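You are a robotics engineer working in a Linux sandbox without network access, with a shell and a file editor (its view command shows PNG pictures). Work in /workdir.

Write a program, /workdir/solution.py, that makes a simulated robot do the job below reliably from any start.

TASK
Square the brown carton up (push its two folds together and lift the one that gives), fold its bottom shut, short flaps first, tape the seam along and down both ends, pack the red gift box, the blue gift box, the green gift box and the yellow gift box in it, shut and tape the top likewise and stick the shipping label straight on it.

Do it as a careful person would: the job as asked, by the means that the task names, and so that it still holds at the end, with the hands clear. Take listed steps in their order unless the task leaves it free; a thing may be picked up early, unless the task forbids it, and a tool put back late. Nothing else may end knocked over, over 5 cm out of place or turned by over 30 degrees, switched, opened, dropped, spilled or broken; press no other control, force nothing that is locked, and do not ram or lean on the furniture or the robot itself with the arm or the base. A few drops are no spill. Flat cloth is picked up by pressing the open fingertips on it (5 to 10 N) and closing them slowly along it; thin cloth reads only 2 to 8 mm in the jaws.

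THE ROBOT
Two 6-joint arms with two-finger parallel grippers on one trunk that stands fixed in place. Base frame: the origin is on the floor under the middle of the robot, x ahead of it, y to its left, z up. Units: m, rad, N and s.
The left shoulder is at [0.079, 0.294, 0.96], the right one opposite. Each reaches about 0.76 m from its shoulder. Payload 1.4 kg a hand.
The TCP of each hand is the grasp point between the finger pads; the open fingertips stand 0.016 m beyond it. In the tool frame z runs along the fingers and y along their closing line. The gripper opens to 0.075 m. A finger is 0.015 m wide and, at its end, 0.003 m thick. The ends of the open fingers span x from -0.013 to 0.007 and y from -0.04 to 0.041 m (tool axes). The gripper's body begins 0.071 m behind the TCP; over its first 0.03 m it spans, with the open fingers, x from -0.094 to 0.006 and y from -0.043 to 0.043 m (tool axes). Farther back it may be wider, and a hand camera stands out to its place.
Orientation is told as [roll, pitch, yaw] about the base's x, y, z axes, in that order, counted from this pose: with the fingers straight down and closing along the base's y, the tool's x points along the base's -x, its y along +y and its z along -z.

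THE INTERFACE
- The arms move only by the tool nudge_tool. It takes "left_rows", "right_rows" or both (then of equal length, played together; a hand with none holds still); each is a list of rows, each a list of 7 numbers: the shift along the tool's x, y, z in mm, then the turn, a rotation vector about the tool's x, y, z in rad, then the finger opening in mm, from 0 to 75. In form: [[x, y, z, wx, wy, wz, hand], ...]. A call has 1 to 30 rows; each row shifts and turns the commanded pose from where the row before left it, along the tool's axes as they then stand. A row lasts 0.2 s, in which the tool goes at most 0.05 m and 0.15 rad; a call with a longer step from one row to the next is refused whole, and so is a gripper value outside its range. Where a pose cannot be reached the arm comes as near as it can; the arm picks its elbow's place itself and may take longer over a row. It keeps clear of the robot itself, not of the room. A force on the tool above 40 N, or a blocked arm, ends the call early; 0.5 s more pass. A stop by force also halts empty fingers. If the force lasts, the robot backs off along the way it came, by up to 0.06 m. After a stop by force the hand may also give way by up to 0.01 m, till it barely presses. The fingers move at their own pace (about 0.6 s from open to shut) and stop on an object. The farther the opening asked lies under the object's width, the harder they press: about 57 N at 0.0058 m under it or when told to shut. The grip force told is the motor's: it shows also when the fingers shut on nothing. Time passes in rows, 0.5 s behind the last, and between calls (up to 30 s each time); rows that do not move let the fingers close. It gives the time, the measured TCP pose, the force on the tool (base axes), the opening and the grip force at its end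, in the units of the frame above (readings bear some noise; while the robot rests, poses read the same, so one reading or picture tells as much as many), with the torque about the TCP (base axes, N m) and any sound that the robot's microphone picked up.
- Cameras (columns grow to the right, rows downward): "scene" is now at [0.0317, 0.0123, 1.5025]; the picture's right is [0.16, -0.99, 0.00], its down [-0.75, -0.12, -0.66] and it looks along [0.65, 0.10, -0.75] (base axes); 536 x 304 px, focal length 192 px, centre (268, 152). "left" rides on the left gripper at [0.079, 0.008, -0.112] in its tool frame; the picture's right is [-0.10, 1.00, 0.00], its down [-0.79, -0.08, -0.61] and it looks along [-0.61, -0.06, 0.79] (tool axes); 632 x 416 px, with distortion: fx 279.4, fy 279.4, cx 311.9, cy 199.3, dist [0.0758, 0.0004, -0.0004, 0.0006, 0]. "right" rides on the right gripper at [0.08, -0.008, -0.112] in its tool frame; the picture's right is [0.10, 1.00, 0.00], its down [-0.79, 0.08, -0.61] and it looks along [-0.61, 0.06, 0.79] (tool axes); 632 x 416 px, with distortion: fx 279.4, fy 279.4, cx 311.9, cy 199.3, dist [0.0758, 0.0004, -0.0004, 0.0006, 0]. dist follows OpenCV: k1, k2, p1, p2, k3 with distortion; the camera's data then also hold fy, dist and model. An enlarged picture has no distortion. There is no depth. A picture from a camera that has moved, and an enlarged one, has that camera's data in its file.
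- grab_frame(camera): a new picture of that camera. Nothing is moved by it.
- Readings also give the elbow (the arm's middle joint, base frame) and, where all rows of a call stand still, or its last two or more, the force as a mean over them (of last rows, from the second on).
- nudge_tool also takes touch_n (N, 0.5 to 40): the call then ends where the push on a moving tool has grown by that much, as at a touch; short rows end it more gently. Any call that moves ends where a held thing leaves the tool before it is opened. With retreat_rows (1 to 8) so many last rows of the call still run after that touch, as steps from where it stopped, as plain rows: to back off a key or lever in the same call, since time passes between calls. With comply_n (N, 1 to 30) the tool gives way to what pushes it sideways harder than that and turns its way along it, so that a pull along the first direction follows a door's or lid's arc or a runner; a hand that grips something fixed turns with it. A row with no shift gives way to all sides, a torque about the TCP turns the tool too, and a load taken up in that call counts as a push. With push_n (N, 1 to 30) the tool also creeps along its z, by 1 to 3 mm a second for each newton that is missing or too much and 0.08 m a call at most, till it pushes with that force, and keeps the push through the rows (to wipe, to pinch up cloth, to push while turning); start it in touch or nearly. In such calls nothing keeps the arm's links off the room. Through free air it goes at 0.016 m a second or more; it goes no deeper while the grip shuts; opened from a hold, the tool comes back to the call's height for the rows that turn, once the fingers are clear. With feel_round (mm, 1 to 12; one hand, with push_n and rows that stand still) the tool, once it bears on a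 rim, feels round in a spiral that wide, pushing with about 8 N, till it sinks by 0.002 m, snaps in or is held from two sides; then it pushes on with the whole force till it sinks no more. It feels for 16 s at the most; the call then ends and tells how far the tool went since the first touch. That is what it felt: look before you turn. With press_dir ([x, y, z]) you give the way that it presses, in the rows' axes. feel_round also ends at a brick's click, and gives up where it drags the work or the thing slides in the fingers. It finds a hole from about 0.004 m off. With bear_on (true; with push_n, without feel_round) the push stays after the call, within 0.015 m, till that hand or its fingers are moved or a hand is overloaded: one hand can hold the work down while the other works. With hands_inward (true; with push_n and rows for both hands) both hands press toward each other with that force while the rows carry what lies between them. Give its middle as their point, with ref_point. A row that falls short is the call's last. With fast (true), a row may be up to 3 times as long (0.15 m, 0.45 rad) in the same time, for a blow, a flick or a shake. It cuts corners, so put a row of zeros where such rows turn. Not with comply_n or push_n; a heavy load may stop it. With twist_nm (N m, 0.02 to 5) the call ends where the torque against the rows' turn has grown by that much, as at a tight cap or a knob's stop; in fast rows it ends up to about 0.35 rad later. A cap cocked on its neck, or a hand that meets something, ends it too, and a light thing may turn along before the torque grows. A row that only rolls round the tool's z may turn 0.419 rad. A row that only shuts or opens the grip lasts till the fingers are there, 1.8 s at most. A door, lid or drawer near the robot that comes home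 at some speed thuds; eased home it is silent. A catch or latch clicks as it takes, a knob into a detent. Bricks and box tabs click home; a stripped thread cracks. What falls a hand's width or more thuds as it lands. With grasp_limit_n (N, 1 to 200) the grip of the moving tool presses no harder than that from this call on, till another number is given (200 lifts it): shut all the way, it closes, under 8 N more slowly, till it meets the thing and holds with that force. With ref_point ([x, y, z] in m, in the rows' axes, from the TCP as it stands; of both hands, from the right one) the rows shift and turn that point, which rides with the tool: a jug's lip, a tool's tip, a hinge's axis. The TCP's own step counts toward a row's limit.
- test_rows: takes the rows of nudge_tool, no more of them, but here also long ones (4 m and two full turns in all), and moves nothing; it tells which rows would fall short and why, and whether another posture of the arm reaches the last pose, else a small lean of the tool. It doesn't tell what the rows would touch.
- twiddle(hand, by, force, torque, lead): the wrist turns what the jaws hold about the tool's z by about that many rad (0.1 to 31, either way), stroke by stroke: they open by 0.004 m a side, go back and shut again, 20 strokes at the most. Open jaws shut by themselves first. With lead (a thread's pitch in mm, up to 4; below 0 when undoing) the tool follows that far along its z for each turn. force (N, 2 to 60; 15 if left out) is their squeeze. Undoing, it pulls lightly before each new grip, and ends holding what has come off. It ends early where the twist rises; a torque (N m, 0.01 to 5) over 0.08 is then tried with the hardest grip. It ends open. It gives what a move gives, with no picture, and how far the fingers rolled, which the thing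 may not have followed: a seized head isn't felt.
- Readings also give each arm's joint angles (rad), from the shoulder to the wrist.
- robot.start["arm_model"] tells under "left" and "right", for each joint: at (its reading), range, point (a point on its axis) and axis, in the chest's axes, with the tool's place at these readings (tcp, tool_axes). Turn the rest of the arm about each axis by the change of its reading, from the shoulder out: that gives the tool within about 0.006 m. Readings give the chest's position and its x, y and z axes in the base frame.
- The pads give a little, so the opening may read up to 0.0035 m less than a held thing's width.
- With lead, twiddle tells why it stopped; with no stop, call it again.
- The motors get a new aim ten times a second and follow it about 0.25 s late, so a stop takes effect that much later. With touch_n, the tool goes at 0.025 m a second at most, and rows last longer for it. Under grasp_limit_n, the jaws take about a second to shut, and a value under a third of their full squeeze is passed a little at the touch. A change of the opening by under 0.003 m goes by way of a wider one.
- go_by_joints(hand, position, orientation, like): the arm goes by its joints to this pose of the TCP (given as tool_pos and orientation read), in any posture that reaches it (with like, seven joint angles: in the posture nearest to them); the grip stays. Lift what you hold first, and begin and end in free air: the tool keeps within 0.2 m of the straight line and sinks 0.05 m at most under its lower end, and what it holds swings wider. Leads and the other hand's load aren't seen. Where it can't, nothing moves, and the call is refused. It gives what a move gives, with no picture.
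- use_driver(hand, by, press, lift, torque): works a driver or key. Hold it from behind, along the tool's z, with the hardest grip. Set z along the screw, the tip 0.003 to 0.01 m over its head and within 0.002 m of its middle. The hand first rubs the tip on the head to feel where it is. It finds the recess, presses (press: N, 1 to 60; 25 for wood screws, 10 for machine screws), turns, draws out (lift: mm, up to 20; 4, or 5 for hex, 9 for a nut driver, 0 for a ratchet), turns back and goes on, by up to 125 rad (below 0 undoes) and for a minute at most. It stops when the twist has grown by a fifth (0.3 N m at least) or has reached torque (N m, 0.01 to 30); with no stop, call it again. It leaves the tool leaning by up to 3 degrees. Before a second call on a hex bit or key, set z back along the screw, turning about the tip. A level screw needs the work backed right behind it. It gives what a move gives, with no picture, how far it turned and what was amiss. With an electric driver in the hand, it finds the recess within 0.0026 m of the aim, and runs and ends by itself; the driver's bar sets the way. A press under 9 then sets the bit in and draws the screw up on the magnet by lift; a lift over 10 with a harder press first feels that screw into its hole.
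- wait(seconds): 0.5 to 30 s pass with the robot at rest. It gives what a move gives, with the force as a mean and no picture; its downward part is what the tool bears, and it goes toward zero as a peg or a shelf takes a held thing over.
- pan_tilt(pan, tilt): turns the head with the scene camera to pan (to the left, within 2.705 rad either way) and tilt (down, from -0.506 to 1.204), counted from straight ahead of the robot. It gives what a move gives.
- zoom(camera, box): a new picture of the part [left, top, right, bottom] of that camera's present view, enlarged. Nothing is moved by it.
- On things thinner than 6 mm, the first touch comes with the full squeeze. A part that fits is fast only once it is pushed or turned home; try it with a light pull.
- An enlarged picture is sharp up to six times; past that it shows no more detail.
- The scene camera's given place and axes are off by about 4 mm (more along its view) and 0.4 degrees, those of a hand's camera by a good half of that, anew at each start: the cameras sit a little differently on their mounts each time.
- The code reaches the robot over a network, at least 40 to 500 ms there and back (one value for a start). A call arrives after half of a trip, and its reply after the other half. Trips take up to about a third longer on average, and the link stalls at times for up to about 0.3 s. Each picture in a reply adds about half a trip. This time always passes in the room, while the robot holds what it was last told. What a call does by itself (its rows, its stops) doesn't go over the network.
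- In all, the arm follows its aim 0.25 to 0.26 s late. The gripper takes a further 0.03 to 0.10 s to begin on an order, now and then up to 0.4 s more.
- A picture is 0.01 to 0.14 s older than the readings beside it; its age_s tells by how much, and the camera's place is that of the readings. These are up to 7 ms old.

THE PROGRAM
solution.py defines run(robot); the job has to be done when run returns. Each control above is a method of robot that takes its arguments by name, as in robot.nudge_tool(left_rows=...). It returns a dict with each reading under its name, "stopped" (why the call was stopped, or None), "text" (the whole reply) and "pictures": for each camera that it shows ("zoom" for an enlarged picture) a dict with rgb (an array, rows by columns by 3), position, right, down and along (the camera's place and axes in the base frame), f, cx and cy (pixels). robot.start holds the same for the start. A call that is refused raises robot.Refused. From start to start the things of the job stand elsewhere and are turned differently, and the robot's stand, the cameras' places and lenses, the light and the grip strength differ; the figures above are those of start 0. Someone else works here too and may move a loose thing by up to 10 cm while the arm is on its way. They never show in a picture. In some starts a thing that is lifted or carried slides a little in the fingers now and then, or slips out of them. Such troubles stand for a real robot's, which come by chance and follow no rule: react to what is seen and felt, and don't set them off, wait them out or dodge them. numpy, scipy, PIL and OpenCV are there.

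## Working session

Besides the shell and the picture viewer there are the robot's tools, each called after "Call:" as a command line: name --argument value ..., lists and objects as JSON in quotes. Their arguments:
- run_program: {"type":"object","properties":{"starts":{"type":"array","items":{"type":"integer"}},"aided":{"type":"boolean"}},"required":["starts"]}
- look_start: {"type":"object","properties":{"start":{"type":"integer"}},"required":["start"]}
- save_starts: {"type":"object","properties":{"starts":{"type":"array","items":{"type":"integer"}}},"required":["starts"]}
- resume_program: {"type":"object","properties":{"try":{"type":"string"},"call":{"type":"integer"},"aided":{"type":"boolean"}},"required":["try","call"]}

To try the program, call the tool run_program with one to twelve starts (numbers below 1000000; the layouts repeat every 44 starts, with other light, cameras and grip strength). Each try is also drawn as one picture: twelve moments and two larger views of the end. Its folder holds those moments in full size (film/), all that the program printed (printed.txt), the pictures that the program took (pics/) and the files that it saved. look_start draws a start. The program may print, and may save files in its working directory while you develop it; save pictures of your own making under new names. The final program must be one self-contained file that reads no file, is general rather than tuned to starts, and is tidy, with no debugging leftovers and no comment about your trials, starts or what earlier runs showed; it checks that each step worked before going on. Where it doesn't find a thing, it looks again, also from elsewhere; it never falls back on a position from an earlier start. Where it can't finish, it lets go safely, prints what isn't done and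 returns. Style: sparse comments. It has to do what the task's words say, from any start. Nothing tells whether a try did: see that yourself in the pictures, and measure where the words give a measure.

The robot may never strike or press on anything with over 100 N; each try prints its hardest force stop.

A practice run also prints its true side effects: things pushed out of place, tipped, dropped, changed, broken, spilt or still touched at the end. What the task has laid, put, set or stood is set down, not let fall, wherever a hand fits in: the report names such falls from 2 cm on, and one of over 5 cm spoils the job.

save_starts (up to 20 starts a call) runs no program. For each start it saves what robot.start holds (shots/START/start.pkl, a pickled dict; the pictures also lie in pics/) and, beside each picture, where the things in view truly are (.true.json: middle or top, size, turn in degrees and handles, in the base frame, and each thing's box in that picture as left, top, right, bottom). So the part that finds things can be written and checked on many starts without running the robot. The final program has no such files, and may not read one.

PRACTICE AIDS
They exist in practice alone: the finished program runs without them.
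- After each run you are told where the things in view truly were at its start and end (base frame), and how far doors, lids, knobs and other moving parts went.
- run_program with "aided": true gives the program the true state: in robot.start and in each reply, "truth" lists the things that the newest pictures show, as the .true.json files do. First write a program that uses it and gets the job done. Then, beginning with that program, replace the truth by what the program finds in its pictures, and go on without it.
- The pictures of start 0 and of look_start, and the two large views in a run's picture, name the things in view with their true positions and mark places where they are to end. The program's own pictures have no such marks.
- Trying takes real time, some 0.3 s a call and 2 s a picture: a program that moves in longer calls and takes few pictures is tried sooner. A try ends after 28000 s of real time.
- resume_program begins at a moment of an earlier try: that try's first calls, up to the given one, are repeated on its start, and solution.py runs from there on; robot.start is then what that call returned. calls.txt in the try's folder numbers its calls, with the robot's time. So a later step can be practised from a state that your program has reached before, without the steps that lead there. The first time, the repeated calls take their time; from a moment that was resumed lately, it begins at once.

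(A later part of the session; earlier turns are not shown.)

```bash
cd /workdir && cat src/p3_vision.py src/p4_eyes.py
```

```text
# ---------------------------------------------------------------- vision

TINTS = {"card": (29, 14, 0.2), "tape": (31, 11, 0.55), "red": (-4, 16, 0.3), "yellow": (53, 11, 0.3),
         "green": (138, 40, 0.22), "blue": (221, 20, 0.33)}


def white_of(rgb):
    pixels = rgb[::4, ::4].reshape(-1, 3).astype(float)
    pixels = pixels[(pixels.min(1) > 0.68 * pixels.max(1)) & (pixels.max(1) < 250) & (pixels.mean(1) > 60)]
    return np.median(pixels / pixels.mean(1, keepdims=True), 0) if len(pixels) > 50 else np.ones(3)


def sample(image, px):
    return map_coordinates(image, [px[..., 1] - 0.5, px[..., 0] - 0.5], order=1, mode="nearest", output=float)


def fill(image, px, value=1):
    hull = cv2.convexHull(np.clip(px, -3000, 3000).astype(np.float32))
    cv2.fillConvexPoly(image, np.round((hull - 0.5) * 8).astype(np.int32), value, shift=3)


def patches(mask):
    found = cv2.findContours(mask, cv2.RETR_EXTERNAL, cv2.CHAIN_APPROX_NONE)[0]
    return [contour for contour in sorted(found, key=cv2.contourArea, reverse=True) if len(contour) > 11]


class View:
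    """A picture without distortion or colour cast, with its camera and the pixels that the arms hide."""

    def __init__(self, picture, white):
        R = Rotation.from_matrix(np.column_stack([picture[k] for k in ("right", "down", "along")])).as_matrix()
        self.T = pose(picture["position"], R)
        self.focal, self.centre = vec(picture["f"], picture.get("fy", picture["f"])), vec(picture["cx"], picture["cy"])
        self.rgb = (picture["rgb"] / white).astype(np.float32)
        self.hidden, self.height_doubt = self.blank(), 1e-5
        if "dist" in picture:
            K = np.array([[self.focal[0], 0, self.centre[0]], [0, self.focal[1], self.centre[1]], [0, 0, 1]])
            grid = cv2.initUndistortRectifyMap(K, vec(*picture["dist"]), None, K, self.rgb.shape[1::-1], cv2.CV_32FC1)
            self.rgb = cv2.remap(self.rgb, *grid, cv2.INTER_LINEAR, borderMode=cv2.BORDER_REPLICATE)
            self.hidden = cv2.remap(self.hidden, *grid, cv2.INTER_NEAREST, borderValue=1)
        self.rgb = cv2.GaussianBlur(self.rgb, (0, 0), 0.6)

    def blank(self):
        return np.zeros(self.rgb.shape[:2], np.uint8)

    def project(self, points):
        p = apply(inv(self.T), points)
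        return p[..., :2] / np.maximum(p[..., 2:], 0.01) * self.focal + self.centre

    def on_level(self, px, z):
        xy = (np.asarray(px, float) - self.centre) / self.focal
        ray = np.concatenate([xy, np.ones_like(xy[..., :1])], -1) @ self.T[:3, :3].T
        return self.T[:3, 3] + ray * (z - self.T[2, 3]) / np.minimum(ray[..., 2:], -0.01)

    def shows(self, px):
        return (px > 8).all(-1) & (px < vec(*self.rgb.shape[1::-1]) - 8).all(-1) & (sample(self.hidden, px) == 0)

    def hide(self, spheres):
        for p, radius, px in zip(apply(inv(self.T), spheres[:, :3]), spheres[:, 3], self.project(spheres[:, :3])):
            if p[2] > 0.04:
                cv2.circle(self.hidden, (int(px[0]), int(px[1])), int(self.focal[0] * (radius + 0.004) / p[2]), 1, -1)

    def tint(self, name):
        *manner, colour = name.split()
        hue, saturation, value = cv2.split(cv2.cvtColor(self.rgb, cv2.COLOR_RGB2HSV))
        if colour == "paper":
            mask = (saturation < 0.2) & (value > np.percentile(value, (50, 99.7)).mean())
        else:
            middle, spread, least = TINTS[colour]
            saturation *= 1 + 0.8 * ("faint" in manner)
            mask = (abs(wrap(hue - middle)) < spread) & (saturation > least) & (saturation * value > (22 if colour == "blue" else 12))
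        if "lit" in manner and mask.any():
            mask &= value > 0.62 * np.median(value[mask])
        mask = mask.astype(np.uint8)
        if "whole" in manner:
            for contour in patches(cv2.dilate(mask, None, iterations=3)):
                cv2.fillConvexPoly(mask, cv2.convexHull(contour), 1)
            mask = cv2.erode(mask, None, iterations=3)
        return mask

    def blobs(self, name, z, least=1):
        """The patches of a colour, largest first, each as its outline on the level z."""
        mask = cv2.morphologyEx(self.tint(name), cv2.MORPH_OPEN, cv2.getStructuringElement(cv2.MORPH_ELLIPSE, (least, least)))
        return [self.on_level(contour[:, 0] + 0.5, z) for contour in patches(mask)]

    def cover(self, parts):
        image = self.blank()
        for part in parts:
            fill(image, self.project(part))
        return image

    def outline(self, parts):
        """Visible points on the outline of convex parts, as weights of their corners, with outward normals."""
        corners = np.concatenate(parts)
        px, weights, normals, first = self.project(corners), [], [], 0
        for part in parts:
            ring = first + cv2.convexHull(px[first:first + len(part)].astype(np.float32), returnPoints=False)[:, 0]
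            first += len(part)
            for i, j in zip(ring, np.roll(ring, -1)):
                n = min(int(norm(px[j] - px[i]) / 6 + 0.4), 60)
                for t in (np.arange(n) + 0.5) / max(n, 1):
                    weights.append(np.bincount([i, j], [1 - t, t], len(corners)))
                    normals.append(unit(px[j] - px[i])[::-1] * [1, -1])
        weights, normals = np.reshape(weights, (-1, len(corners))), np.reshape(normals, (-1, 2))
        at = self.project(weights @ corners)
        cover = self.cover(parts)
        keep = self.shows(at) & (sample(cover, at + 2 * normals) + sample(cover, at + 6 * normals) < 0.5)
        return weights[keep], normals[keep], at[keep]

    def match(self, parts, mask, reach):
        """Pairs outline points with the nearest place where the colour ends."""
        weights, normals, at = self.outline(parts)
        steps = np.arange(-reach - 3, reach + 3.1, 0.25)
        lines = at[:, None] + normals[:, None] * steps[:, None]
        inside = sample(mask, lines)
        colour = np.stack([sample(self.rgb[..., k], lines) for k in range(3)], -1)
        change = norm(colour[:, 9:-15] - colour[:, 15:-9], axis=-1) * (inside[:, :-24] - inside[:, 24:] > 0.5)
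        change *= self.shows(lines[:, 24:]) * (1 - 0.3 * (steps[12:-12] / (reach + 6)) ** 2)
        found = change.max(1) > 6
        return weights[found], normals[found], (at + normals * steps[12 + change.argmax(1), None])[found], len(at)


def fit(targets, shape, spread, reaches=(14, 7, 3)):
    """Fits x so that, for each (view, colour) of targets, the convex parts in shape(x) end where that colour does.

    Gives x and the share of the outlines that agrees."""
    x, masks = np.zeros(len(spread)), [view.tint(name) for view, name in targets]

    def misses(x):
        return np.concatenate([np.sum((view.project(w @ np.concatenate(parts)) - to) * n, 1)
                               for (view, _), parts, (w, n, to, _) in zip(targets, shape(x), pairs)])

    def cost(x):
        off = misses(x) / scale
        return np.r_[np.sign(off) * np.sqrt(np.log1p(off * off)) * 0.4, x / spread]

    for reach in reaches:
        scale = reach / 3
        pairs = [view.match(parts, mask, reach) for (view, _), parts, mask in zip(targets, shape(x), masks)]
        x = least_squares(cost, x, x_scale=spread, max_nfev=12).x
    return x, np.sum(abs(misses(x)) < 2) / max(sum(p[3] for p in pairs), 20)


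def fit_on_table(view, model, T, reaches=(14, 7, 3)):
    """Slides and turns a model, given as convex parts by colour, from the pose T onto its picture."""
    moved = lambda x: shifted(slid(T, x), x[3] * Z)
    x, share = fit([(view, name) for name in model], lambda x: placed(model, moved(x)), vec(0.03, 0.03, 15, view.height_doubt), reaches)
    return moved(x), share


def placed(model, T):
    return [[apply(T, part) for part in parts] for parts in model.values()]


def rectangle(points, z):
    """Pose (x along the longer side) and size of the least rectangle round level points."""
    (x, y), (a, b), yaw = cv2.minAreaRect(points[:, :2].astype(np.float32))
    return level(x, y, z, wrap(yaw + 90 * (a < b), 180)), vec(max(a, b), min(a, b))


# ---------------------------------------------------------------- shapes

BOARD, FLAP = 0.0035, 0.0755
HALF = vec(0.11, 0.075)
HINGE = (0.042, 0.0455)
GIFT = vec(0.08, 0.056, 0.032)
GIFT_BLOCK = block(-GIFT / 2, GIFT / 2)
COLOURS = ("red", "blue", "green", "yellow")
LABEL = block((-0.057, -0.038, 0), (0.057, 0.038, 0))
LABEL_HEIGHT, PINCH = TABLE + 0.075, vec(-0.042, 0, 0)
FEEDER = block((-0.057, -0.06, -0.075), (0.085, 0.06, 0))
GUN_HEIGHT = TABLE + 0.029
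ROLL, ROLLER = vec(0.037, 0.0085, 0.024), vec(0.1415, -0.0505, 0)
HANDLE = block((-0.151, -0.0285, -0.0135), (-0.023, -0.0075, 0.0135))
GUN = {"red": [HANDLE], "card": [drum(*ROLL[:2], 0.054, -ROLL[2], ROLL[2])]}
TAPE_RUN = np.array([[x, y, z] for x, y in ((0.085, 0.005), (0.133, -0.059), (0.15, -0.045)) for z in (-ROLL[2], ROLL[2])])
GUN_BLOCKS = np.array([HANDLE, block((-0.03, -0.046, -0.029), (0.091, 0.063, 0.029)), block((0.09, -0.063, -0.029), (0.155, -0.02, 0.029))])
FLAT_BLOCK = block((-0.122, -0.185, 0), (0.122, 0.185, 0.03))
OPEN, SPRUNG, SHUT = vec(0, 0, 0, 0), vec(89, 52, 89, 52), vec(90, 90, 90, 90)


def carton_parts(upper=OPEN, lower=OPEN, corner=90):
    """Four walls, four upper and four lower flaps, each in the order +x, +y, -x, -y. The seam runs along x."""
    slant = HALF[1] * vec(cos(corner), sin(corner), 0)
    walls, flaps = [], {1: [], -1: []}
    for k, (middle, along) in enumerate(((HALF[0] * X, slant), (slant, -X), (-HALF[0] * X, -slant), (-slant, X))):
        frame, half, hinge = pose(middle, axes(Z, along)) @ pose(-BOARD / 2 * Y), HALF[1 - k % 2], HINGE[k % 2]
        walls.append(apply(frame, block((-half, -BOARD / 2, -hinge), (half, BOARD / 2, hinge))))
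        for end, angles in ((1, upper), (-1, lower)):
            flap = block((0.003 - half, -BOARD / 2, 0), (half - 0.003, BOARD / 2, end * FLAP))
            flaps[end].append(apply(frame @ pose(end * hinge * Z, rot(X, -end * angles[k])), flap))
    return np.array(walls + flaps[1] + flaps[-1])


def lying(angle):
    """The pose of the carton, opened by this angle, in the frame of the flat one."""
    return pose([0, 0.072 - HALF[1] * cos(angle), BOARD + HALF[1] * sin(angle)], axes(-X, Y))


def sheet(half, y0, z0, y1, z1):
    return np.array([[x, y, z] for x in (-half, half) for y, z in ((y0, z0), (y1, z1))]) / 1000


# The upper faces of the flat carton, from the table under its middle; its slots lie toward +y.
FLAT = np.array([sheet(121.5, -182, 12.3, 32, 12.3), sheet(45.5, -185, 12.3, 35, 12.3), sheet(118, 32, 12.3, 182, 7),
                 sheet(42, 35, 12.3, 185, 7), sheet(121.5, 32, 3.5, 182, 3.5)])


# ---------------------------------------------------------------- finding things

def best(fits, least):
    T, share = max(fits, key=lambda found: found[1], default=(None, 0))
    return T if share >= least else None


def near_robot(p):
    return 0.1 < p[0] < 0.9 and abs(p[1]) < 0.75


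def flat_in(view):
    """The coarse patches leave out a tape roll that touches the carton in the picture."""
    fits, coarse = [], int(0.16 * view.focal[0]) | 1
    for blob in view.blobs("card", TABLE + 0.008, 15)[:4] + view.blobs("card", TABLE + 0.008, coarse)[:1]:
        T, size = rectangle(blob, TABLE)
        if size[0] > 0.3 and 0.17 < size[1] < 0.4:
            T = slid(T, (0, 0, 90))
            fits.append(fit_on_table(view, {"lit card": FLAT}, T))
    T = best(fits, 0.3)
    if T is None:
        return None

    def slots(T):
        lines = [[(x, y, 0.012) for x in (-0.11, -0.09, -0.07, 0.07, 0.09, 0.11)] for y in np.linspace(0.02, 0.05, 31)]
        light = sample(view.rgb[..., 0], view.project(apply(T, lines))).mean(1)
        return light.min() / np.median(light)

    return best([fit_on_table(view, {"lit card": FLAT}, min(T, slid(T, (0, 0, 180)), key=slots))], 0.45)


def carton_fits(view, T, parts, spread):
    """Fits of the shape parts(x) on the table near the pose T, each as ((pose, x), share)."""
    def tried(T):
        x, share = fit([(view, "card")], lambda x: [apply(slid(T, x), parts(x[3:]))], vec(0.03, 0.03, 15, *spread), (30, 16, 8, 4))
        return (slid(T, x), x[3:]), share

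    fits, expected = [tried(T)], apply(T, parts(np.zeros(len(spread))))
    if fits[0][1] < 0.75:
        z = expected[..., 2].mean()
        for blob, outline in zip(view.blobs("card", z, 15)[:1], patches(view.cover(expected))):
            fits += [tried(slid(T, (*(blob.mean(0) - view.on_level(outline[:, 0], z).mean(0))[:2], a))) for a in (0, -20, 20)]
    return fits


def tube_in(view, flat):
    """The lying carton: the pose that it would have if it were pressed flat, and the angle by which it stands open."""
    fits = []
    for angle in (90, 4, 30, 60):
        if best(fits, 0.8) is None:
            parts = lambda x: apply(lying(angle + x[0]), carton_parts(corner=angle + x[0]))
            fits += [((T, angle + x[0]), share + 0.07 * (angle == 90)) for (T, x), share in carton_fits(view, flat, parts, [15])]
    return best(fits, 0.6)


def carton_in(view, poses, upper, lower):
    """The squared carton near the best of these poses: its pose and the angles of its upper flaps."""
    parts = lambda x: carton_parts(upper + x[1:], lower, 90 + x[0])
    return best([((found, upper + x[1:]), share) for T in poses for (found, x), share in carton_fits(view, T, parts, (8, 6, 6, 6, 6))], 0.55)


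def gift_in(view, colour, floor=TABLE, where=lambda T: True):
    fits = []
    for name in ("whole " + colour, "whole faint " + colour):
        for blob in view.blobs(name, floor + GIFT[2] / 2)[:5]:
            T, size = rectangle(blob, floor + GIFT[2] / 2)
            if 0.05 < size[0] < 0.15 and 0.03 < size[1] < 0.12 and near_robot(T[:3, 3]) and where(T):
                reach = np.clip(0.014 * view.focal[0] / apart(T, view.T)[0], 4, 24)
                fits += [fit_on_table(view, {name: [GIFT_BLOCK]}, slid(T, (0, 0, a)), (reach, reach, reach / 2, 3)) for a in (0, 45, 90, 135)]
    return best(fits, 0.55)


def gun_in(view):
    fits, red = [], [rectangle(blob, GUN_HEIGHT) for blob in view.blobs("red", GUN_HEIGHT + ROLL[2])[:8]]
    for (hub, size), (handle, length) in itertools.permutations(red, 2):
        d = (hub - handle)[:3, 3]
        if 0.06 < size[1] <= size[0] < 0.09 and length[0] > 0.09 and 0.1 < norm(d) < 0.18:
            T = level(*hub[:3, 3], deg(np.arctan2(d[1], d[0])) - 8) @ pose(-ROLL * [1, 1, 0])
            fits.append(fit_on_table(view, GUN, T))
    return best(fits, 0.35)


def held_gun_in(view, T, grasp):
    """The gun near the pose T. It may have slid between the pads or turned about them."""
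    model = {"red": GUN["red"], "card": GUN["card"], "tape": GUN["card"] + [drum(*ROLLER[:2], 0.0125, -ROLL[2], ROLL[2]), TAPE_RUN]}

    def tried(angle):
        moved = lambda x: T @ pose(grasp, rot(Y, angle)) @ small(x) @ pose(-grasp)
        x, share = fit([(view, name) for name in model], lambda x: placed(model, moved(x)), vec(0.004, 0.001, 0.003, 0.01, 0.04, 0.007), (16, 12, 7, 3))
        return moved(x), share - 0.002 * abs(angle)

    return best(map(tried, range(-16, 17, 4)), 0.2)


def label_in(view, z=LABEL_HEIGHT):
    def barcode(T):
        return sample(view.rgb[..., 1], view.project(apply(T, grid((-0.044, -0.028), (-0.022, 0.022))))).mean()

    fits = []
    for blob in view.blobs("paper", z)[:10]:
        T, size = rectangle(blob, z)
        if norm(size - [0.114, 0.076]) < 0.03:
            fits.append(fit_on_table(view, {"whole paper": [LABEL]}, min(T, slid(T, (0, 0, 180)), key=barcode), (7, 3)))
    return best(fits, 0.6)


def held_label_in(view, T):
    """The label as it droops from the fingers: the pose near T that it would have if it stood out level."""
    def moved(x):
        return T @ pose(PINCH) @ level(*x[:2], 0, x[2]) @ pose(-PINCH)

    def tried(droop):
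        def shape(x):
            slopes = 22 + x[3] + (droop + x[4]) * vec(0, 0, 0.6, 0.9, 1)
            spine = PINCH + np.cumsum(vec(-0.015, 0.0285, 0.0285, 0.0285, 0.0285)[:, None] * np.column_stack([cos(slopes), 0 * slopes, -sin(slopes)]), 0)
            return [[apply(moved(x), [p + y * Y for p in spine[k:k + 2] for y in (-0.038, 0.038)]) for k in range(4)]]

        x, share = fit([(view, "whole paper")], shape, vec(0.008, 0.012, 10, 5, 10), (40, 24, 12, 5, 3))
        return moved(x), share

    return best(map(tried, (0, 20, 40)), 0.4)


def leaflet_in(view, known):
    """The leaflet as a list of at most one block. Its drawings are the only brown that belongs to no known thing."""
    drawings = [blob for blob in view.blobs("card", TABLE, 3) if 0.5 < blob[:, 0].min() < 1.2 and abs(blob[:, 1].mean()) < 0.5
                and room(blob.mean(0)[None], known) > 0.05]
    if len(drawings) < 2:
        return []
    x, y, _ = np.concatenate(drawings).T
    return [apply(pose([x.min() - 0.035, y.mean(), TABLE], rot(Y, 25)), block((0, -0.26, 0), (0.05, 0.26, 0.3)))]


def table_edges_in(view, things):
    """The x of the table's front edge and the y of its left one, from the long straight steps of light beyond the things on it."""
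    def steps(xs, ys, axis):
        points = np.stack(np.broadcast_arrays(*np.meshgrid(xs, ys, indexing="ij"), TABLE), -1).swapaxes(0, axis)
        light = np.log(5 + sample(view.rgb.mean(2), view.project(points)))
        change = np.pad(np.median(light[4:] - light[:-4], axis=1), 2)
        return change - median_filter(change, 17)

    xs, ys, depth = np.arange(things[:, 0].min() - 0.01, 0.15, -0.003), np.arange(0.42, 0.76, 0.003), np.linspace(0.38, 0.72, 80)
    ahead = abs(steps(xs, np.linspace(-0.55, 0.45, 150), 0))
    sides = steps(depth, ys - TABLE_WIDTH, 1) + 3 * abs(steps(depth, ys, 1))
    return xs[np.argmax(ahead >= min(0.6 * ahead.max(), 0.08))], max(ys[sides.argmax()], things[:, 1].max() + 0.08)


def camera_mount(side):
    s = SIDE[side]
    return pose([0.0795, 0.008 * s, -0.112], axes(vec(-0.61, -0.06 * s, 0.79), vec(-0.1 * s, 1, 0)))


def viewpoints(arm, middle, other_arm, count=9):
    """Postures, as unlike each other as may be, in which a hand's camera looks at a point of the table."""
    s, mount, pool = SIDE[arm.side], camera_mount(arm.side), []
    for yaw, lean, pitch, far in itertools.product((-30, 0, 45, 90, 120), (0, 20, 40), (0, 20, 40), (0.26, 0.32, 0.38, 0.44)):
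        T = pose(middle, rot(X, -s * lean) @ rot(Y, -pitch) @ rot(Z, -s * yaw) @ DOWN) @ pose(-apply(mount, far * unit([0, -0.25, 1])))
        if arm.margin(T) > 0.12 and (T @ mount)[2, 3] > TABLE + 0.5 * far:
            spheres = arm_balls(arm.side, T, 75)
            x, y, z, r = spheres.T
            if min(z - r) > TABLE + 0.1 and max(x + r) < 0.6 and max(s * y + r) < 0.45 and min(x[:40]) > 0.13 and gap(spheres, other_arm) > 0.06:
                pool.append((arm.joints(T) * [2, 2, 1.5, 1, 1, 0.7], T))
    chosen = pool[:1]
    while len(chosen) < min(count, len(pool)):
        chosen.append(max(pool, key=lambda a: min(norm(a[0] - b[0]) for b in chosen)))
    return [T for _, T in sorted(chosen, key=lambda a: -a[0][5])]


class Eyes:
    def __init__(self, robot, body):
        self.robot, self.body = robot, body
        self.white = {name: white_of(picture["rgb"]) for name, picture in robot.start["pictures"].items()}
        self.error = {name: np.eye(4) for name in self.white}
        self.scene = None

    def view(self, picture, camera):
        view = View(picture, self.white[camera])
        if camera in SIDE:
            arm = self.body.arms[camera]
            view.q, view.mount = arm.q + arm.slack, inv(arm.told) @ view.T
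            view.T, view.height_doubt = arm.at @ view.mount, 0.003
        view.T = view.T @ self.error[camera]
        for side, arm in self.body.arms.items():
            view.hide(arm_balls(side, arm.at, arm.width))
        return view

    def look(self, camera="scene"):
        return self.view(self.robot.grab_frame(camera=camera)["pictures"][camera], camera)

    def face(self, pan=0.0, tilt=1.0):
        self.robot.pan_tilt(pan=pan, tilt=tilt)
        self.scene = self.look()

    def zoom(self, points, border=0.05):
        size = vec(*self.scene.rgb.shape[1::-1])
        px = self.scene.project(np.reshape(points, (-1, 1, 3)) + block((-border, -border, 0), (border, border, 0)))
        low, high = px.min((0, 1)), px.max((0, 1))
        half = size / 2 * np.clip(np.max((high - low) / size), 1 / 6, 1)
        middle = np.clip((low + high) / 2, half, size - half)
        reply = self.robot.zoom(camera="scene", box=[*(middle - half).tolist(), *(middle + half).tolist()])
        return self.view(reply["pictures"]["zoom"], "scene")

    def calibrate_head(self, view, flat):
        """The flat carton's known size tells how the head camera really sits. Gives the carton's pose."""
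        spread = vec(0.004, 0.004, 0.008, 0.007, 0.007, 0.007, 0.03, 0.03, 5)
        shape = lambda x: [apply(view.T @ inv(view.T @ small(x)) @ slid(flat, x[6:]), FLAT)]
        x, _ = fit([(view, "lit card")], shape, spread, (5, 3))
        self.error["scene"] = self.error["scene"] @ small(x)
        return slid(flat, x[6:])

    def calibrate_arm(self, arm, views, flat):
        """Finds an arm's joint zeros, base and camera mount from its own pictures of the flat carton."""
        shoulder = pose(SHOULDER[arm.side])
        base = lambda x: shoulder @ small(x[6:]) @ inv(shoulder)
        camera = lambda view, x: base(x) @ fk(arm.side, view.q + x[:6]) @ view.mount @ small(x[12:])
        spread = np.repeat([0.015, 0.04, 0.008, 0.015, 0.0015, 0.003], 3)
        x, share = fit([(view, "lit card") for view in views],
                       lambda x: [apply(view.T @ inv(camera(view, x)) @ flat, FLAT) for view in views], spread, (40, 30, 16, 8, 4, 3))
        if share > 0.6:
            arm.offset, arm.base, self.error[arm.side] = x[:6], base(x), small(x[12:])
            arm.goal = arm.at
        return share > 0.6
```

```bash
cd /workdir && cat src/p5_job.py src/p8_tape.py
```

```text
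# ---------------------------------------------------------------- the bench

PARK = both(lambda s: pose([0.33, 0.36 * SIDE[s], 1.17], rot(Y, -60) @ DOWN))
WORK_AREA = np.concatenate([grid((-0.122, 0.122), (-0.185, 0.185), 0.03), grid((-0.03, 0.06), (-0.27, -0.185), 0.03)])


class Bench(Body):
    """The robot with what it knows of the things on the table."""

    def __init__(self, robot):
        super().__init__(robot)
        self.eyes = Eyes(robot, self)
        self.flat = self.box = self.gun = self.home = self.label = self.place = self.picked_at = None
        self.gun_out = self.label_out = False
        self.gifts, self.leaflet = {}, []
        self.upper, self.lower, self.opening, self.skew = OPEN, OPEN, 0, 0

    def carton(self):
        return [apply(self.flat, FLAT_BLOCK)] if self.box is None else list(apply(self.box, carton_parts(self.upper, self.lower)))

    def fittings(self):
        return [*apply(self.gun, GUN_BLOCKS), apply(self.label, FEEDER), *self.leaflet]

    def things(self, but=None):
        return self.fittings() + [apply(T, GIFT_BLOCK) for colour, T in self.gifts.items() if colour != but]

    def park(self, *sides):
        away = {s: PARK[s] for s in sides or [s for s, arm in self.arms.items() if not arm.push.any()] if apart(self.arms[s].goal, PARK[s])[0] > 0.03}
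        if away:
            self.hop(TABLE + (0.15 if self.box is None else 0.3), **away)

    def find(self, name, finder, colour, z, size, last=None):
        """Looks where a thing was, then at each patch of its colour, then again with the head turned."""
        found = None if last is None else finder(self.eyes.zoom(last[:3, 3], size))
        for pan in (0, 0.45, -0.45):
            if found is None:
                self.park()
                self.eyes.face(pan)
                spots = [p for p in (blob.mean(0) for blob in self.eyes.scene.blobs(colour, z)) if near_robot(p)]
                found = next((T for p in spots[:6] if (T := finder(self.eyes.zoom(p, size))) is not None), None)
                if pan:
                    self.eyes.face()
        if found is None:
            raise Trouble(f"the {name} is not to be seen")
        return found

    def find_flat(self):
        self.flat = self.find("carton", flat_in, "card", TABLE, 0.23, self.flat)
        return self.flat

    def find_gun(self):
        self.gun = self.find("tape gun", gun_in, "red", GUN_HEIGHT, 0.21, self.gun)
        if self.home is None or not self.gun_out and apart(self.gun, self.home)[0] > 0.035:
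            self.home = self.gun

    def find_label(self):
        self.label = self.find("label", label_in, "paper", LABEL_HEIGHT, 0.1, self.label)

    def find_gift(self, colour):
        finder = lambda view: gift_in(view, colour, where=lambda T: room(T[None, :3, 3], apply(self.gun, GUN_BLOCKS)) > 0.01)
        self.gifts[colour] = self.find(colour + " gift box", finder, "whole " + colour, TABLE + 0.016, 0.07, self.gifts.get(colour))
        return self.gifts[colour]

    def find_tube(self):
        self.park()
        self.flat, self.opening = self.find("carton", lambda view: tube_in(view, self.flat), "card", TABLE + 0.06, 0.27, shifted(self.flat, 0.06 * Z))
        self.box = self.flat @ lying(self.opening) if self.opening > 12 else None

    def find_box(self, *other_ways, hands_free=True):
        finder = lambda view: carton_in(view, [self.box, *other_ways], self.upper, self.lower)
        found = finder(self.eyes.zoom(self.carton(), 0.03)) or finder(self.eyes.zoom(self.carton(), 0.13))
        if found is None and hands_free:
            found = self.find("carton", finder, "card", self.box[2, 3], 0.27)
        if found is not None:
            self.box, self.upper = found[0], np.where(self.upper < 60, found[1], self.upper)
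        return found is not None

    def confirm_box(self):
        """A last look, with the hands already near."""
        found = carton_in(self.eyes.zoom(self.carton(), 0.1), [self.box], self.upper, self.lower)
        if found is not None and not within(found[0], self.box, 0.016, 8):
            raise Trouble("the carton is no longer where it was")

    def survey(self):
        self.find_flat()
        self.flat = self.eyes.calibrate_head(self.eyes.zoom(apply(self.flat, FLAT)), self.flat)
        for arm, other in ((self.left, self.right), (self.right, self.left)):
            if not any(self.calibrate(arm, other) for _ in range(3)):
                raise Trouble(f"the {arm.side} hand's camera does not agree with the head's")
        self.find_gun()
        self.find_label()
        for colour in COLOURS:
            self.find_gift(colour)
        self.leaflet = leaflet_in(self.eyes.scene, self.things() + self.carton())
        self.front, self.wall = table_edges_in(self.eyes.scene, np.array([T[:3, 3] for T in self.gifts.values()]))
        self.choose_place()

    def calibrate(self, arm, other):
        flat, views = self.flat, []
        for T in viewpoints(arm, flat[:3, 3], arm_balls(other.side, other.at, 75)):
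            self.swing(**{arm.side: T}, rest=2)
            views.append(self.eyes.look(arm.side))
        self.park(arm.side)
        return apart(flat, self.find_flat())[0] < 0.004 and self.eyes.calibrate_arm(arm, views, flat)

    def choose_place(self):
        """Where the carton is opened. The gun counts for little here, as it can be laid aside."""
        def cost(T):
            lack = lambda blocks, wanted: 10 * max(0, wanted - room(apply(T, WORK_AREA), blocks))
            return (1.5 * abs(T[0, 3] - 0.42) + abs(T[1, 3] + 0.07) + min(0.095, lack(apply(self.gun, GUN_BLOCKS), 0.025))
                    + max(lack([apply(self.label, FEEDER)], 0.025), lack(self.leaflet, 0.05)))

        self.place = min((level(x, y, TABLE, 0) for x in np.arange(0.37, 0.44, 0.01) for y in np.arange(-0.09, 0.1, 0.01)), key=cost)


# ---------------------------------------------------------------- taping

GRASP = vec(-0.04, -0.018, 0)
GUN_HOLDS = [tip(GRASP - 0.02 * Z, rot(Y, -lean) @ DOWN) for lean in (22, 27, 17, 32, 38, 12, 45, 7, 2, 52)]
TAPING_HOLDS = GUN_HOLDS[:5]
END = HALF[0] + BOARD
ROLLER_RADIUS = 0.0125
SAG = 0.006


class Taper(Folder):
    def hold_gun(self, hold):
        self.hold = hold
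        self.right.bear(3.8, apply(inv(hold), 0.015 * X), apply(inv(hold), ROLLER))

    def holds_gun(self):
        return self.right.jaw < 15 < self.right.width < 32

    def need_gun(self):
        if not self.holds_gun():
            raise Trouble("the tape gun has slipped out of the fingers")

    def gun_margin(self, hold, *places):
        return min(0.04, self.right.margin(*(shifted(T @ hold, up * Z) for T in places for up in (0, 0.115))))

    def gun_spots(self, yaw):
        return [level(x, y, GUN_HEIGHT, yaw) for x in np.arange(max(0.38, self.front + 0.12), 0.58, 0.015) for y in np.arange(-0.55, -0.26, 0.02)]

    def gun_room(self, T):
        return room(apply(T, grid((-0.15, 0.155), (-0.063, 0.063))), self.things()[len(GUN_BLOCKS):] + self.carton())

    def gun_rest(self, holds=TAPING_HOLDS):
        """Where the gun waits: in its own place, or in the nearest one that is out of the carton's way and suits one of the holds."""
        def handy(T):
            return room(apply(self.place, WORK_AREA), apply(T, GUN_BLOCKS)) > 0.015 and any(self.gun_margin(hold, T) > 0.02 for hold in holds)

        spots = sorted(self.gun_spots(np.clip(yaw_of(self.home), -10, 15)), key=lambda T: apart(T, self.home))
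        return self.home if handy(self.home) else next((T for T in spots if self.gun_room(T) > 0.015 and handy(slid(T, (-0.01, 0.02, 0)))), self.home)

    def take_gun(self, *bound_for):
        arm, doubted = self.right, None
        for _ in range(6):
            arm.bear()
            self.park("right")
            self.find_gun()
            hold = max(GUN_HOLDS, key=lambda H: self.gun_margin(H, self.gun, *bound_for))
            self.hop(TABLE + 0.12, right=shifted(self.gun @ hold, 0.08 * Z), jaw=60, exact=True, grasp_limit_n=200)
            seen, share = fit_on_table(self.eyes.look("right"), GUN, self.gun, (24, 14, 7, 3))
            if share > 0.66 and apart(seen, self.gun)[0] < 0.02:
                self.gun = seen
            elif doubted is None or apart(doubted, self.gun)[0] > 0.01:
                doubted = self.gun
                continue
            self.move(right=shifted(self.gun @ hold, 0.045 * Z), speed=0.05, exact=True)
            self.move(right=self.gun @ hold, speed=0.05, exact=True)
            self.settle("right")
            self.grip("right", 0)
            self.gun_out = True
            if self.holds_gun():
                self.hold_gun(hold)
                self.move(right=shifted(self.gun @ hold, 0.1 * Z), speed=0.06)
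            if self.holds_gun():
                return
            self.grip("right", 60)
        raise Trouble("the tape gun does not come up")

    def gun_way(self):
        """Poses by which the gun is turned upright, low over a free part of the table, and raised beside the carton."""
        spot = max(self.gun_spots(0), key=lambda T: 6 * min(self.gun_room(T), 0.04) + T[1, 3] - abs(T[0, 3] - max(0.42, self.front + 0.2)))
        start, end = (joints_for("right", T) for T in (shifted(spot @ self.hold, 0.1 * Z), self.gun_at(-0.15, 0.04, 55)))
        way = []
        for share, up in ((0, 0.09), (0.25, 0.04), (0.5, 0.04), (0.75, 0.04), (0.85, self.seam()[2, 3] - TABLE + 0.02)):
            R = (fk("right", start + share * (end - start) * [-0.7, 1, 1, 1, 1, 1]) @ inv(self.hold))[:3, :3]
            way.append(pose([*spot[:2, 3], TABLE + up - (GUN_BLOCKS @ R[2]).min()], R) @ self.hold)
        return way

    def lay_gun(self, place):
        for _ in range(4):
            if not self.holds_gun():
                self.take_gun(place)
            spot = place if self.gun_margin(self.hold, place) > -0.02 else self.gun_rest([self.hold])
            hand = spot @ self.hold
            upright = (self.right.goal @ inv(self.hold))[2, 2] < 0.5
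            self.swing(right=(self.gun_way()[::-1] if upright else []) + [shifted(hand, 0.1 * Z)], speed=0.15)
            if self.holds_gun():
                self.move(right=shifted(hand, 0.015 * Z), speed=0.06, exact=True)
            if self.holds_gun():
                self.move(right=hand, speed=0.02)
            self.right.bear()
            self.move(right=self.right.goal, exact=True)
            self.open_slowly("right", (26, 32, 40, 50, 60))
            self.move(right=self.right.eased(raised(self.right.goal, TABLE + 0.1), 0), speed=0.06)
            self.park("right")
            self.gun = spot
            self.find_gun()
            if within(self.gun, place, 0.028, 18):
                self.gun_out = not within(self.gun, self.home, 0.028, 18)
                return
        raise Trouble("the tape gun does not lie in its place")

    def rest_gun(self):
        if self.holds_gun() or self.gun_out or self.gun_rest() is not self.home:
            self.lay_gun(self.gun_rest())

    def put_gun_back(self):
        if self.gun_out:
            self.lay_gun(self.home)

    def see_gun(self):
        """Takes from one picture how the gun sits in the hand and where the carton stands."""
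        self.need_gun()
        T = self.right.at @ inv(self.hold)
        view = self.eyes.zoom(np.concatenate([*apply(T, GUN_BLOCKS), *self.carton()]), 0.015)
        view.hidden |= cv2.dilate(view.cover(apply(T, GUN_BLOCKS)), None, iterations=8)
        found = carton_in(view, [self.box], self.upper, self.lower)
        if found is not None:
            self.box = found[0]
        view.hidden = view.blank()
        view.hide(arm_balls("left", self.left.at, self.left.width))
        seen = held_gun_in(view, T, GRASP)
        if seen is not None:
            self.hold_gun(inv(seen) @ self.right.at)

    def seam(self):
        """The middle of the shut flaps, with x toward the robot."""
        return level(*apply(self.box, (HINGE[1] + BOARD / 2) * Z), yaw_of(self.box) + 180)

    def roller(self):
        return apply(inv(self.seam()), self.right.end)

    def gun_pose(self, u, w, pitch, skew=0):
        return self.seam() @ pose([u, 0, w] + self.felt, rot(Z, skew) @ axes(Y, vec(-cos(pitch), 0, -sin(pitch)))) @ pose(-ROLLER)

    def gun_fits(self, gun):
        hand = gun @ self.hold
        return (self.right.margin(hand) > 0.08 and room(arm_balls("right", hand, 22)[:-15], TRUNK + [RIGHT_SHOULDER]) > 0.01
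                and room(apply(gun, np.linspace(HANDLE[:4], HANDLE[4:], 5).reshape(-1, 3)), TRUNK) > 0.012)

    def gun_at(self, u, w, pitch):
        """The hand's pose that puts the roller so far along the seam and so high, with the pitch as near as the arm allows."""
        changes = sorted(itertools.product(range(-20, 21, 2), range(-6, 7, 2)), key=lambda c: c[0] ** 2 + 1.3 * c[1] ** 2)
        guns = (self.gun_pose(u, w, pitch + more, skew) for more, skew in changes)
        return next(filter(self.gun_fits, guns), self.gun_pose(u, w, pitch)) @ self.hold

    def run_roller(self, slope, press, stations):
        """Presses the roller along a face of the carton, mending its way at each station, until the tape is heard to part."""
        arm, R = self.right, self.seam()[:3, :3]
        along, _, out = rot(Y, slope).T
        for u, w, pitch in stations:
            self.need_gun()
            if "snap" in self.heard:
                return
            arm.goal = arm.at
            self.move(right=self.gun_at(u + ROLLER_RADIUS * out[0], w + ROLLER_RADIUS * out[2], pitch), speed=0.02, spin=12, rest=1,
                      push={"right": R @ (self.drag[0] * along + self.drag[1] * Y - press * out)})
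            miss = arm.miss @ R
            self.drag = np.clip(self.drag - vec(50 * miss @ along, 35 * miss[1]), -2.5, 2.5)
            self.felt = np.clip(self.felt + 0.7 * (miss @ out) * out, [-0.025, 0, -0.012], [0.025, 0, 0.012])

    def need_tape(self, rips):
        """Tape that has taken hold is heard to rip off its roll."""
        heard, self.heard = self.heard, ""
        if "snap" in heard or heard.count("rip") < rips:
            raise Trouble("the tape has parted early" if "snap" in heard else "the tape does not take hold")

    def fly_roller(self, *stations):
        self.right.goal, self.drag = self.right.at, np.zeros(2)
        self.move(right=[self.right.goal] + [self.gun_at(*station) for station in stations], speed=0.04, spin=20, exact=True)

    def bear_down(self, force, along=0.0):
        self.move(left=self.left.goal, push={"left": self.seam()[:3, :3] @ vec(along, 0, -force)})

    def inch(self, step, flatten=0.0):
        """A small step up or down a wall that keeps the roller in line."""
        arm, across = self.right, self.seam()[:3, 1]
        self.need_gun()
        arm.goal = shifted(arm.goal, -0.4 * self.roller()[1] * across)
        roller = apply(arm.goal, arm.push_at)
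        self.move(right=pose(roller + step * Z, rot(across, flatten)) @ pose(-roller) @ arm.goal, speed=abs(step) / 0.6, push={"right": arm.push})

    def press_tail(self, end, pitch):
        """Presses the roller on an end wall and inches it down until tape is heard to pay out near the wall's middle."""
        arm, out = self.right, end * self.seam()[:3, 0]
        self.felt = SAG * Z
        on_wall = self.gun_at(end * (END + ROLLER_RADIUS), -0.024, pitch)
        self.move(right=[on_wall, on_wall], speed=0.02, rest=1, push={"right": [-1.5 * out, -5 * out]})
        for _ in range(20):
            w, known = self.roller()[2], len(self.heard)
            if w > 0.006:
                raise Trouble("the roller has slipped over the carton's edge")
            if w < -0.046 or arm.miss[2] > 0.018 or "snap" in self.heard:
                break
            self.inch(-0.003)
            if "rip" in self.heard[:known] and "rip" in self.heard[known:] and (w + self.roller()[2]) / 2 < -0.027:
                break
        self.felt = vec(self.roller()[0] - end * (END + ROLLER_RADIUS), 0, 0)
        return self.roller()[2]

    def tape_far_end(self):
        self.heard = ""
        self.fly_roller((-0.15, 0.02, 62), (-0.142, -0.022, 76))
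        self.bear_down(13, -3)
        lowest = self.press_tail(-1, 80)
        self.heard = ""
        for _ in range(10):
            if self.roller()[2] < min(lowest + 0.027, -0.01):
                self.inch(0.007, 1)
        self.heard = self.heard.split("snap")[-1]
        self.need_tape(1)
        on_wall, self.felt = self.right.at, vec(self.felt[0], 0, SAG)
        self.fly_roller((-0.128, 0.008, 75), (-0.13, 0.025, 70))
        self.bear_down(10)
        self.see_gun()
        self.felt[0] = np.clip(apply(inv(self.seam()) @ on_wall, self.right.push_at)[0] + END + ROLLER_RADIUS - 0.006, -0.008, 0.008)

    def tape_top(self):
        stations = lambda *places: [(u, 0, np.interp(u, (-0.1, 0, 0.1), (64, 48, 40))) for u in places]
        behind = lambda up, out=0.0: self.left.eased(self.box @ resting([0.06, 0.01 + out, HINGE[1] + 0.002 + up], rot(X, -40) @ axes(-Z, Y)))
        self.fly_roller((-0.097, 0.025, 64))
        self.run_roller(0, 6.5, stations(-0.097, -0.085))
        self.need_tape(0)
        self.move(left=[self.straddle(0.01), shifted(self.straddle(0.03), vec(-0.02, 0.02, 0))], speed=0.05)
        self.swing(left=[shifted(self.straddle(0.04), vec(-0.05, 0.14, 0)), behind(0.04, 0.13)], jaw=40)
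        self.see_gun()
        self.felt[0] = 0
        self.run_roller(0, 6.5, stations(*np.linspace(-0.068, 0.04, 7)))
        self.need_tape(2)
        self.move(left=behind(0.02))
        self.move(left=behind(0), push={"left": -8 * Z}, speed=0.04)
        self.see_gun()
        self.run_roller(0, 6.5, stations(0.058, 0.075, 0.09, 0.103))

    def tape_near_end(self):
        self.fly_roller((0.11, 0.02, 38), (0.135, 0.012, 38), (0.135, -0.012, 38))
        self.need_tape(1)
        self.bear_down(13, 2.3)
        self.right.goal = self.right.at
        lowest = self.press_tail(1, 38)
        self.run_roller(90, 5.5, [(END, lowest + 0.003, pitch) for pitch in range(42, 67, 4)])
        self.bear_down(12)
        self.fly_roller((0.15, -0.04, 52), (0.15, 0.04, 42))
        if "snap" not in self.heard or "rip" not in self.heard:
            raise Trouble("the tape is not pressed on and cut at the near end")

    def tape_seam(self):
        self.felt = SAG * Z
        if not self.left.push.any():
            self.shut_again()
        for _ in range(4):
            if not self.holds_gun():
                self.take_gun()
                if any(self.hold is hold for hold in TAPING_HOLDS):
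                    self.swing(right=self.gun_way() + [self.gun_at(-0.15, 0.04, 55)], speed=0.15, exact=True)
                else:
                    self.rest_gun()
        self.see_gun()
        self.tape_far_end()
        self.tape_top()
        self.tape_near_end()
        self.move(left=shifted(self.left.goal, 0.04 * Z), speed=0.05)
        self.park("left")
        self.move(right=self.gun_at(0, 0.08, 40))

    def lift_gun_off(self):
        """Takes the gun off the carton from wherever it is. Rising, it draws the tape over its blade."""
        u, v, w = self.roller()
        if abs(v) < 0.08 and w < 0.07:
            self.felt, pitch = np.zeros(3), np.interp(u, (-0.12, 0, 0.12), (72, 52, 42))
            u += 0.015 * np.sign(u) * (w < 0.005)
            self.fly_roller((u, w + 0.01, pitch), (u, 0.04, pitch), (u, 0.09, 45))
```

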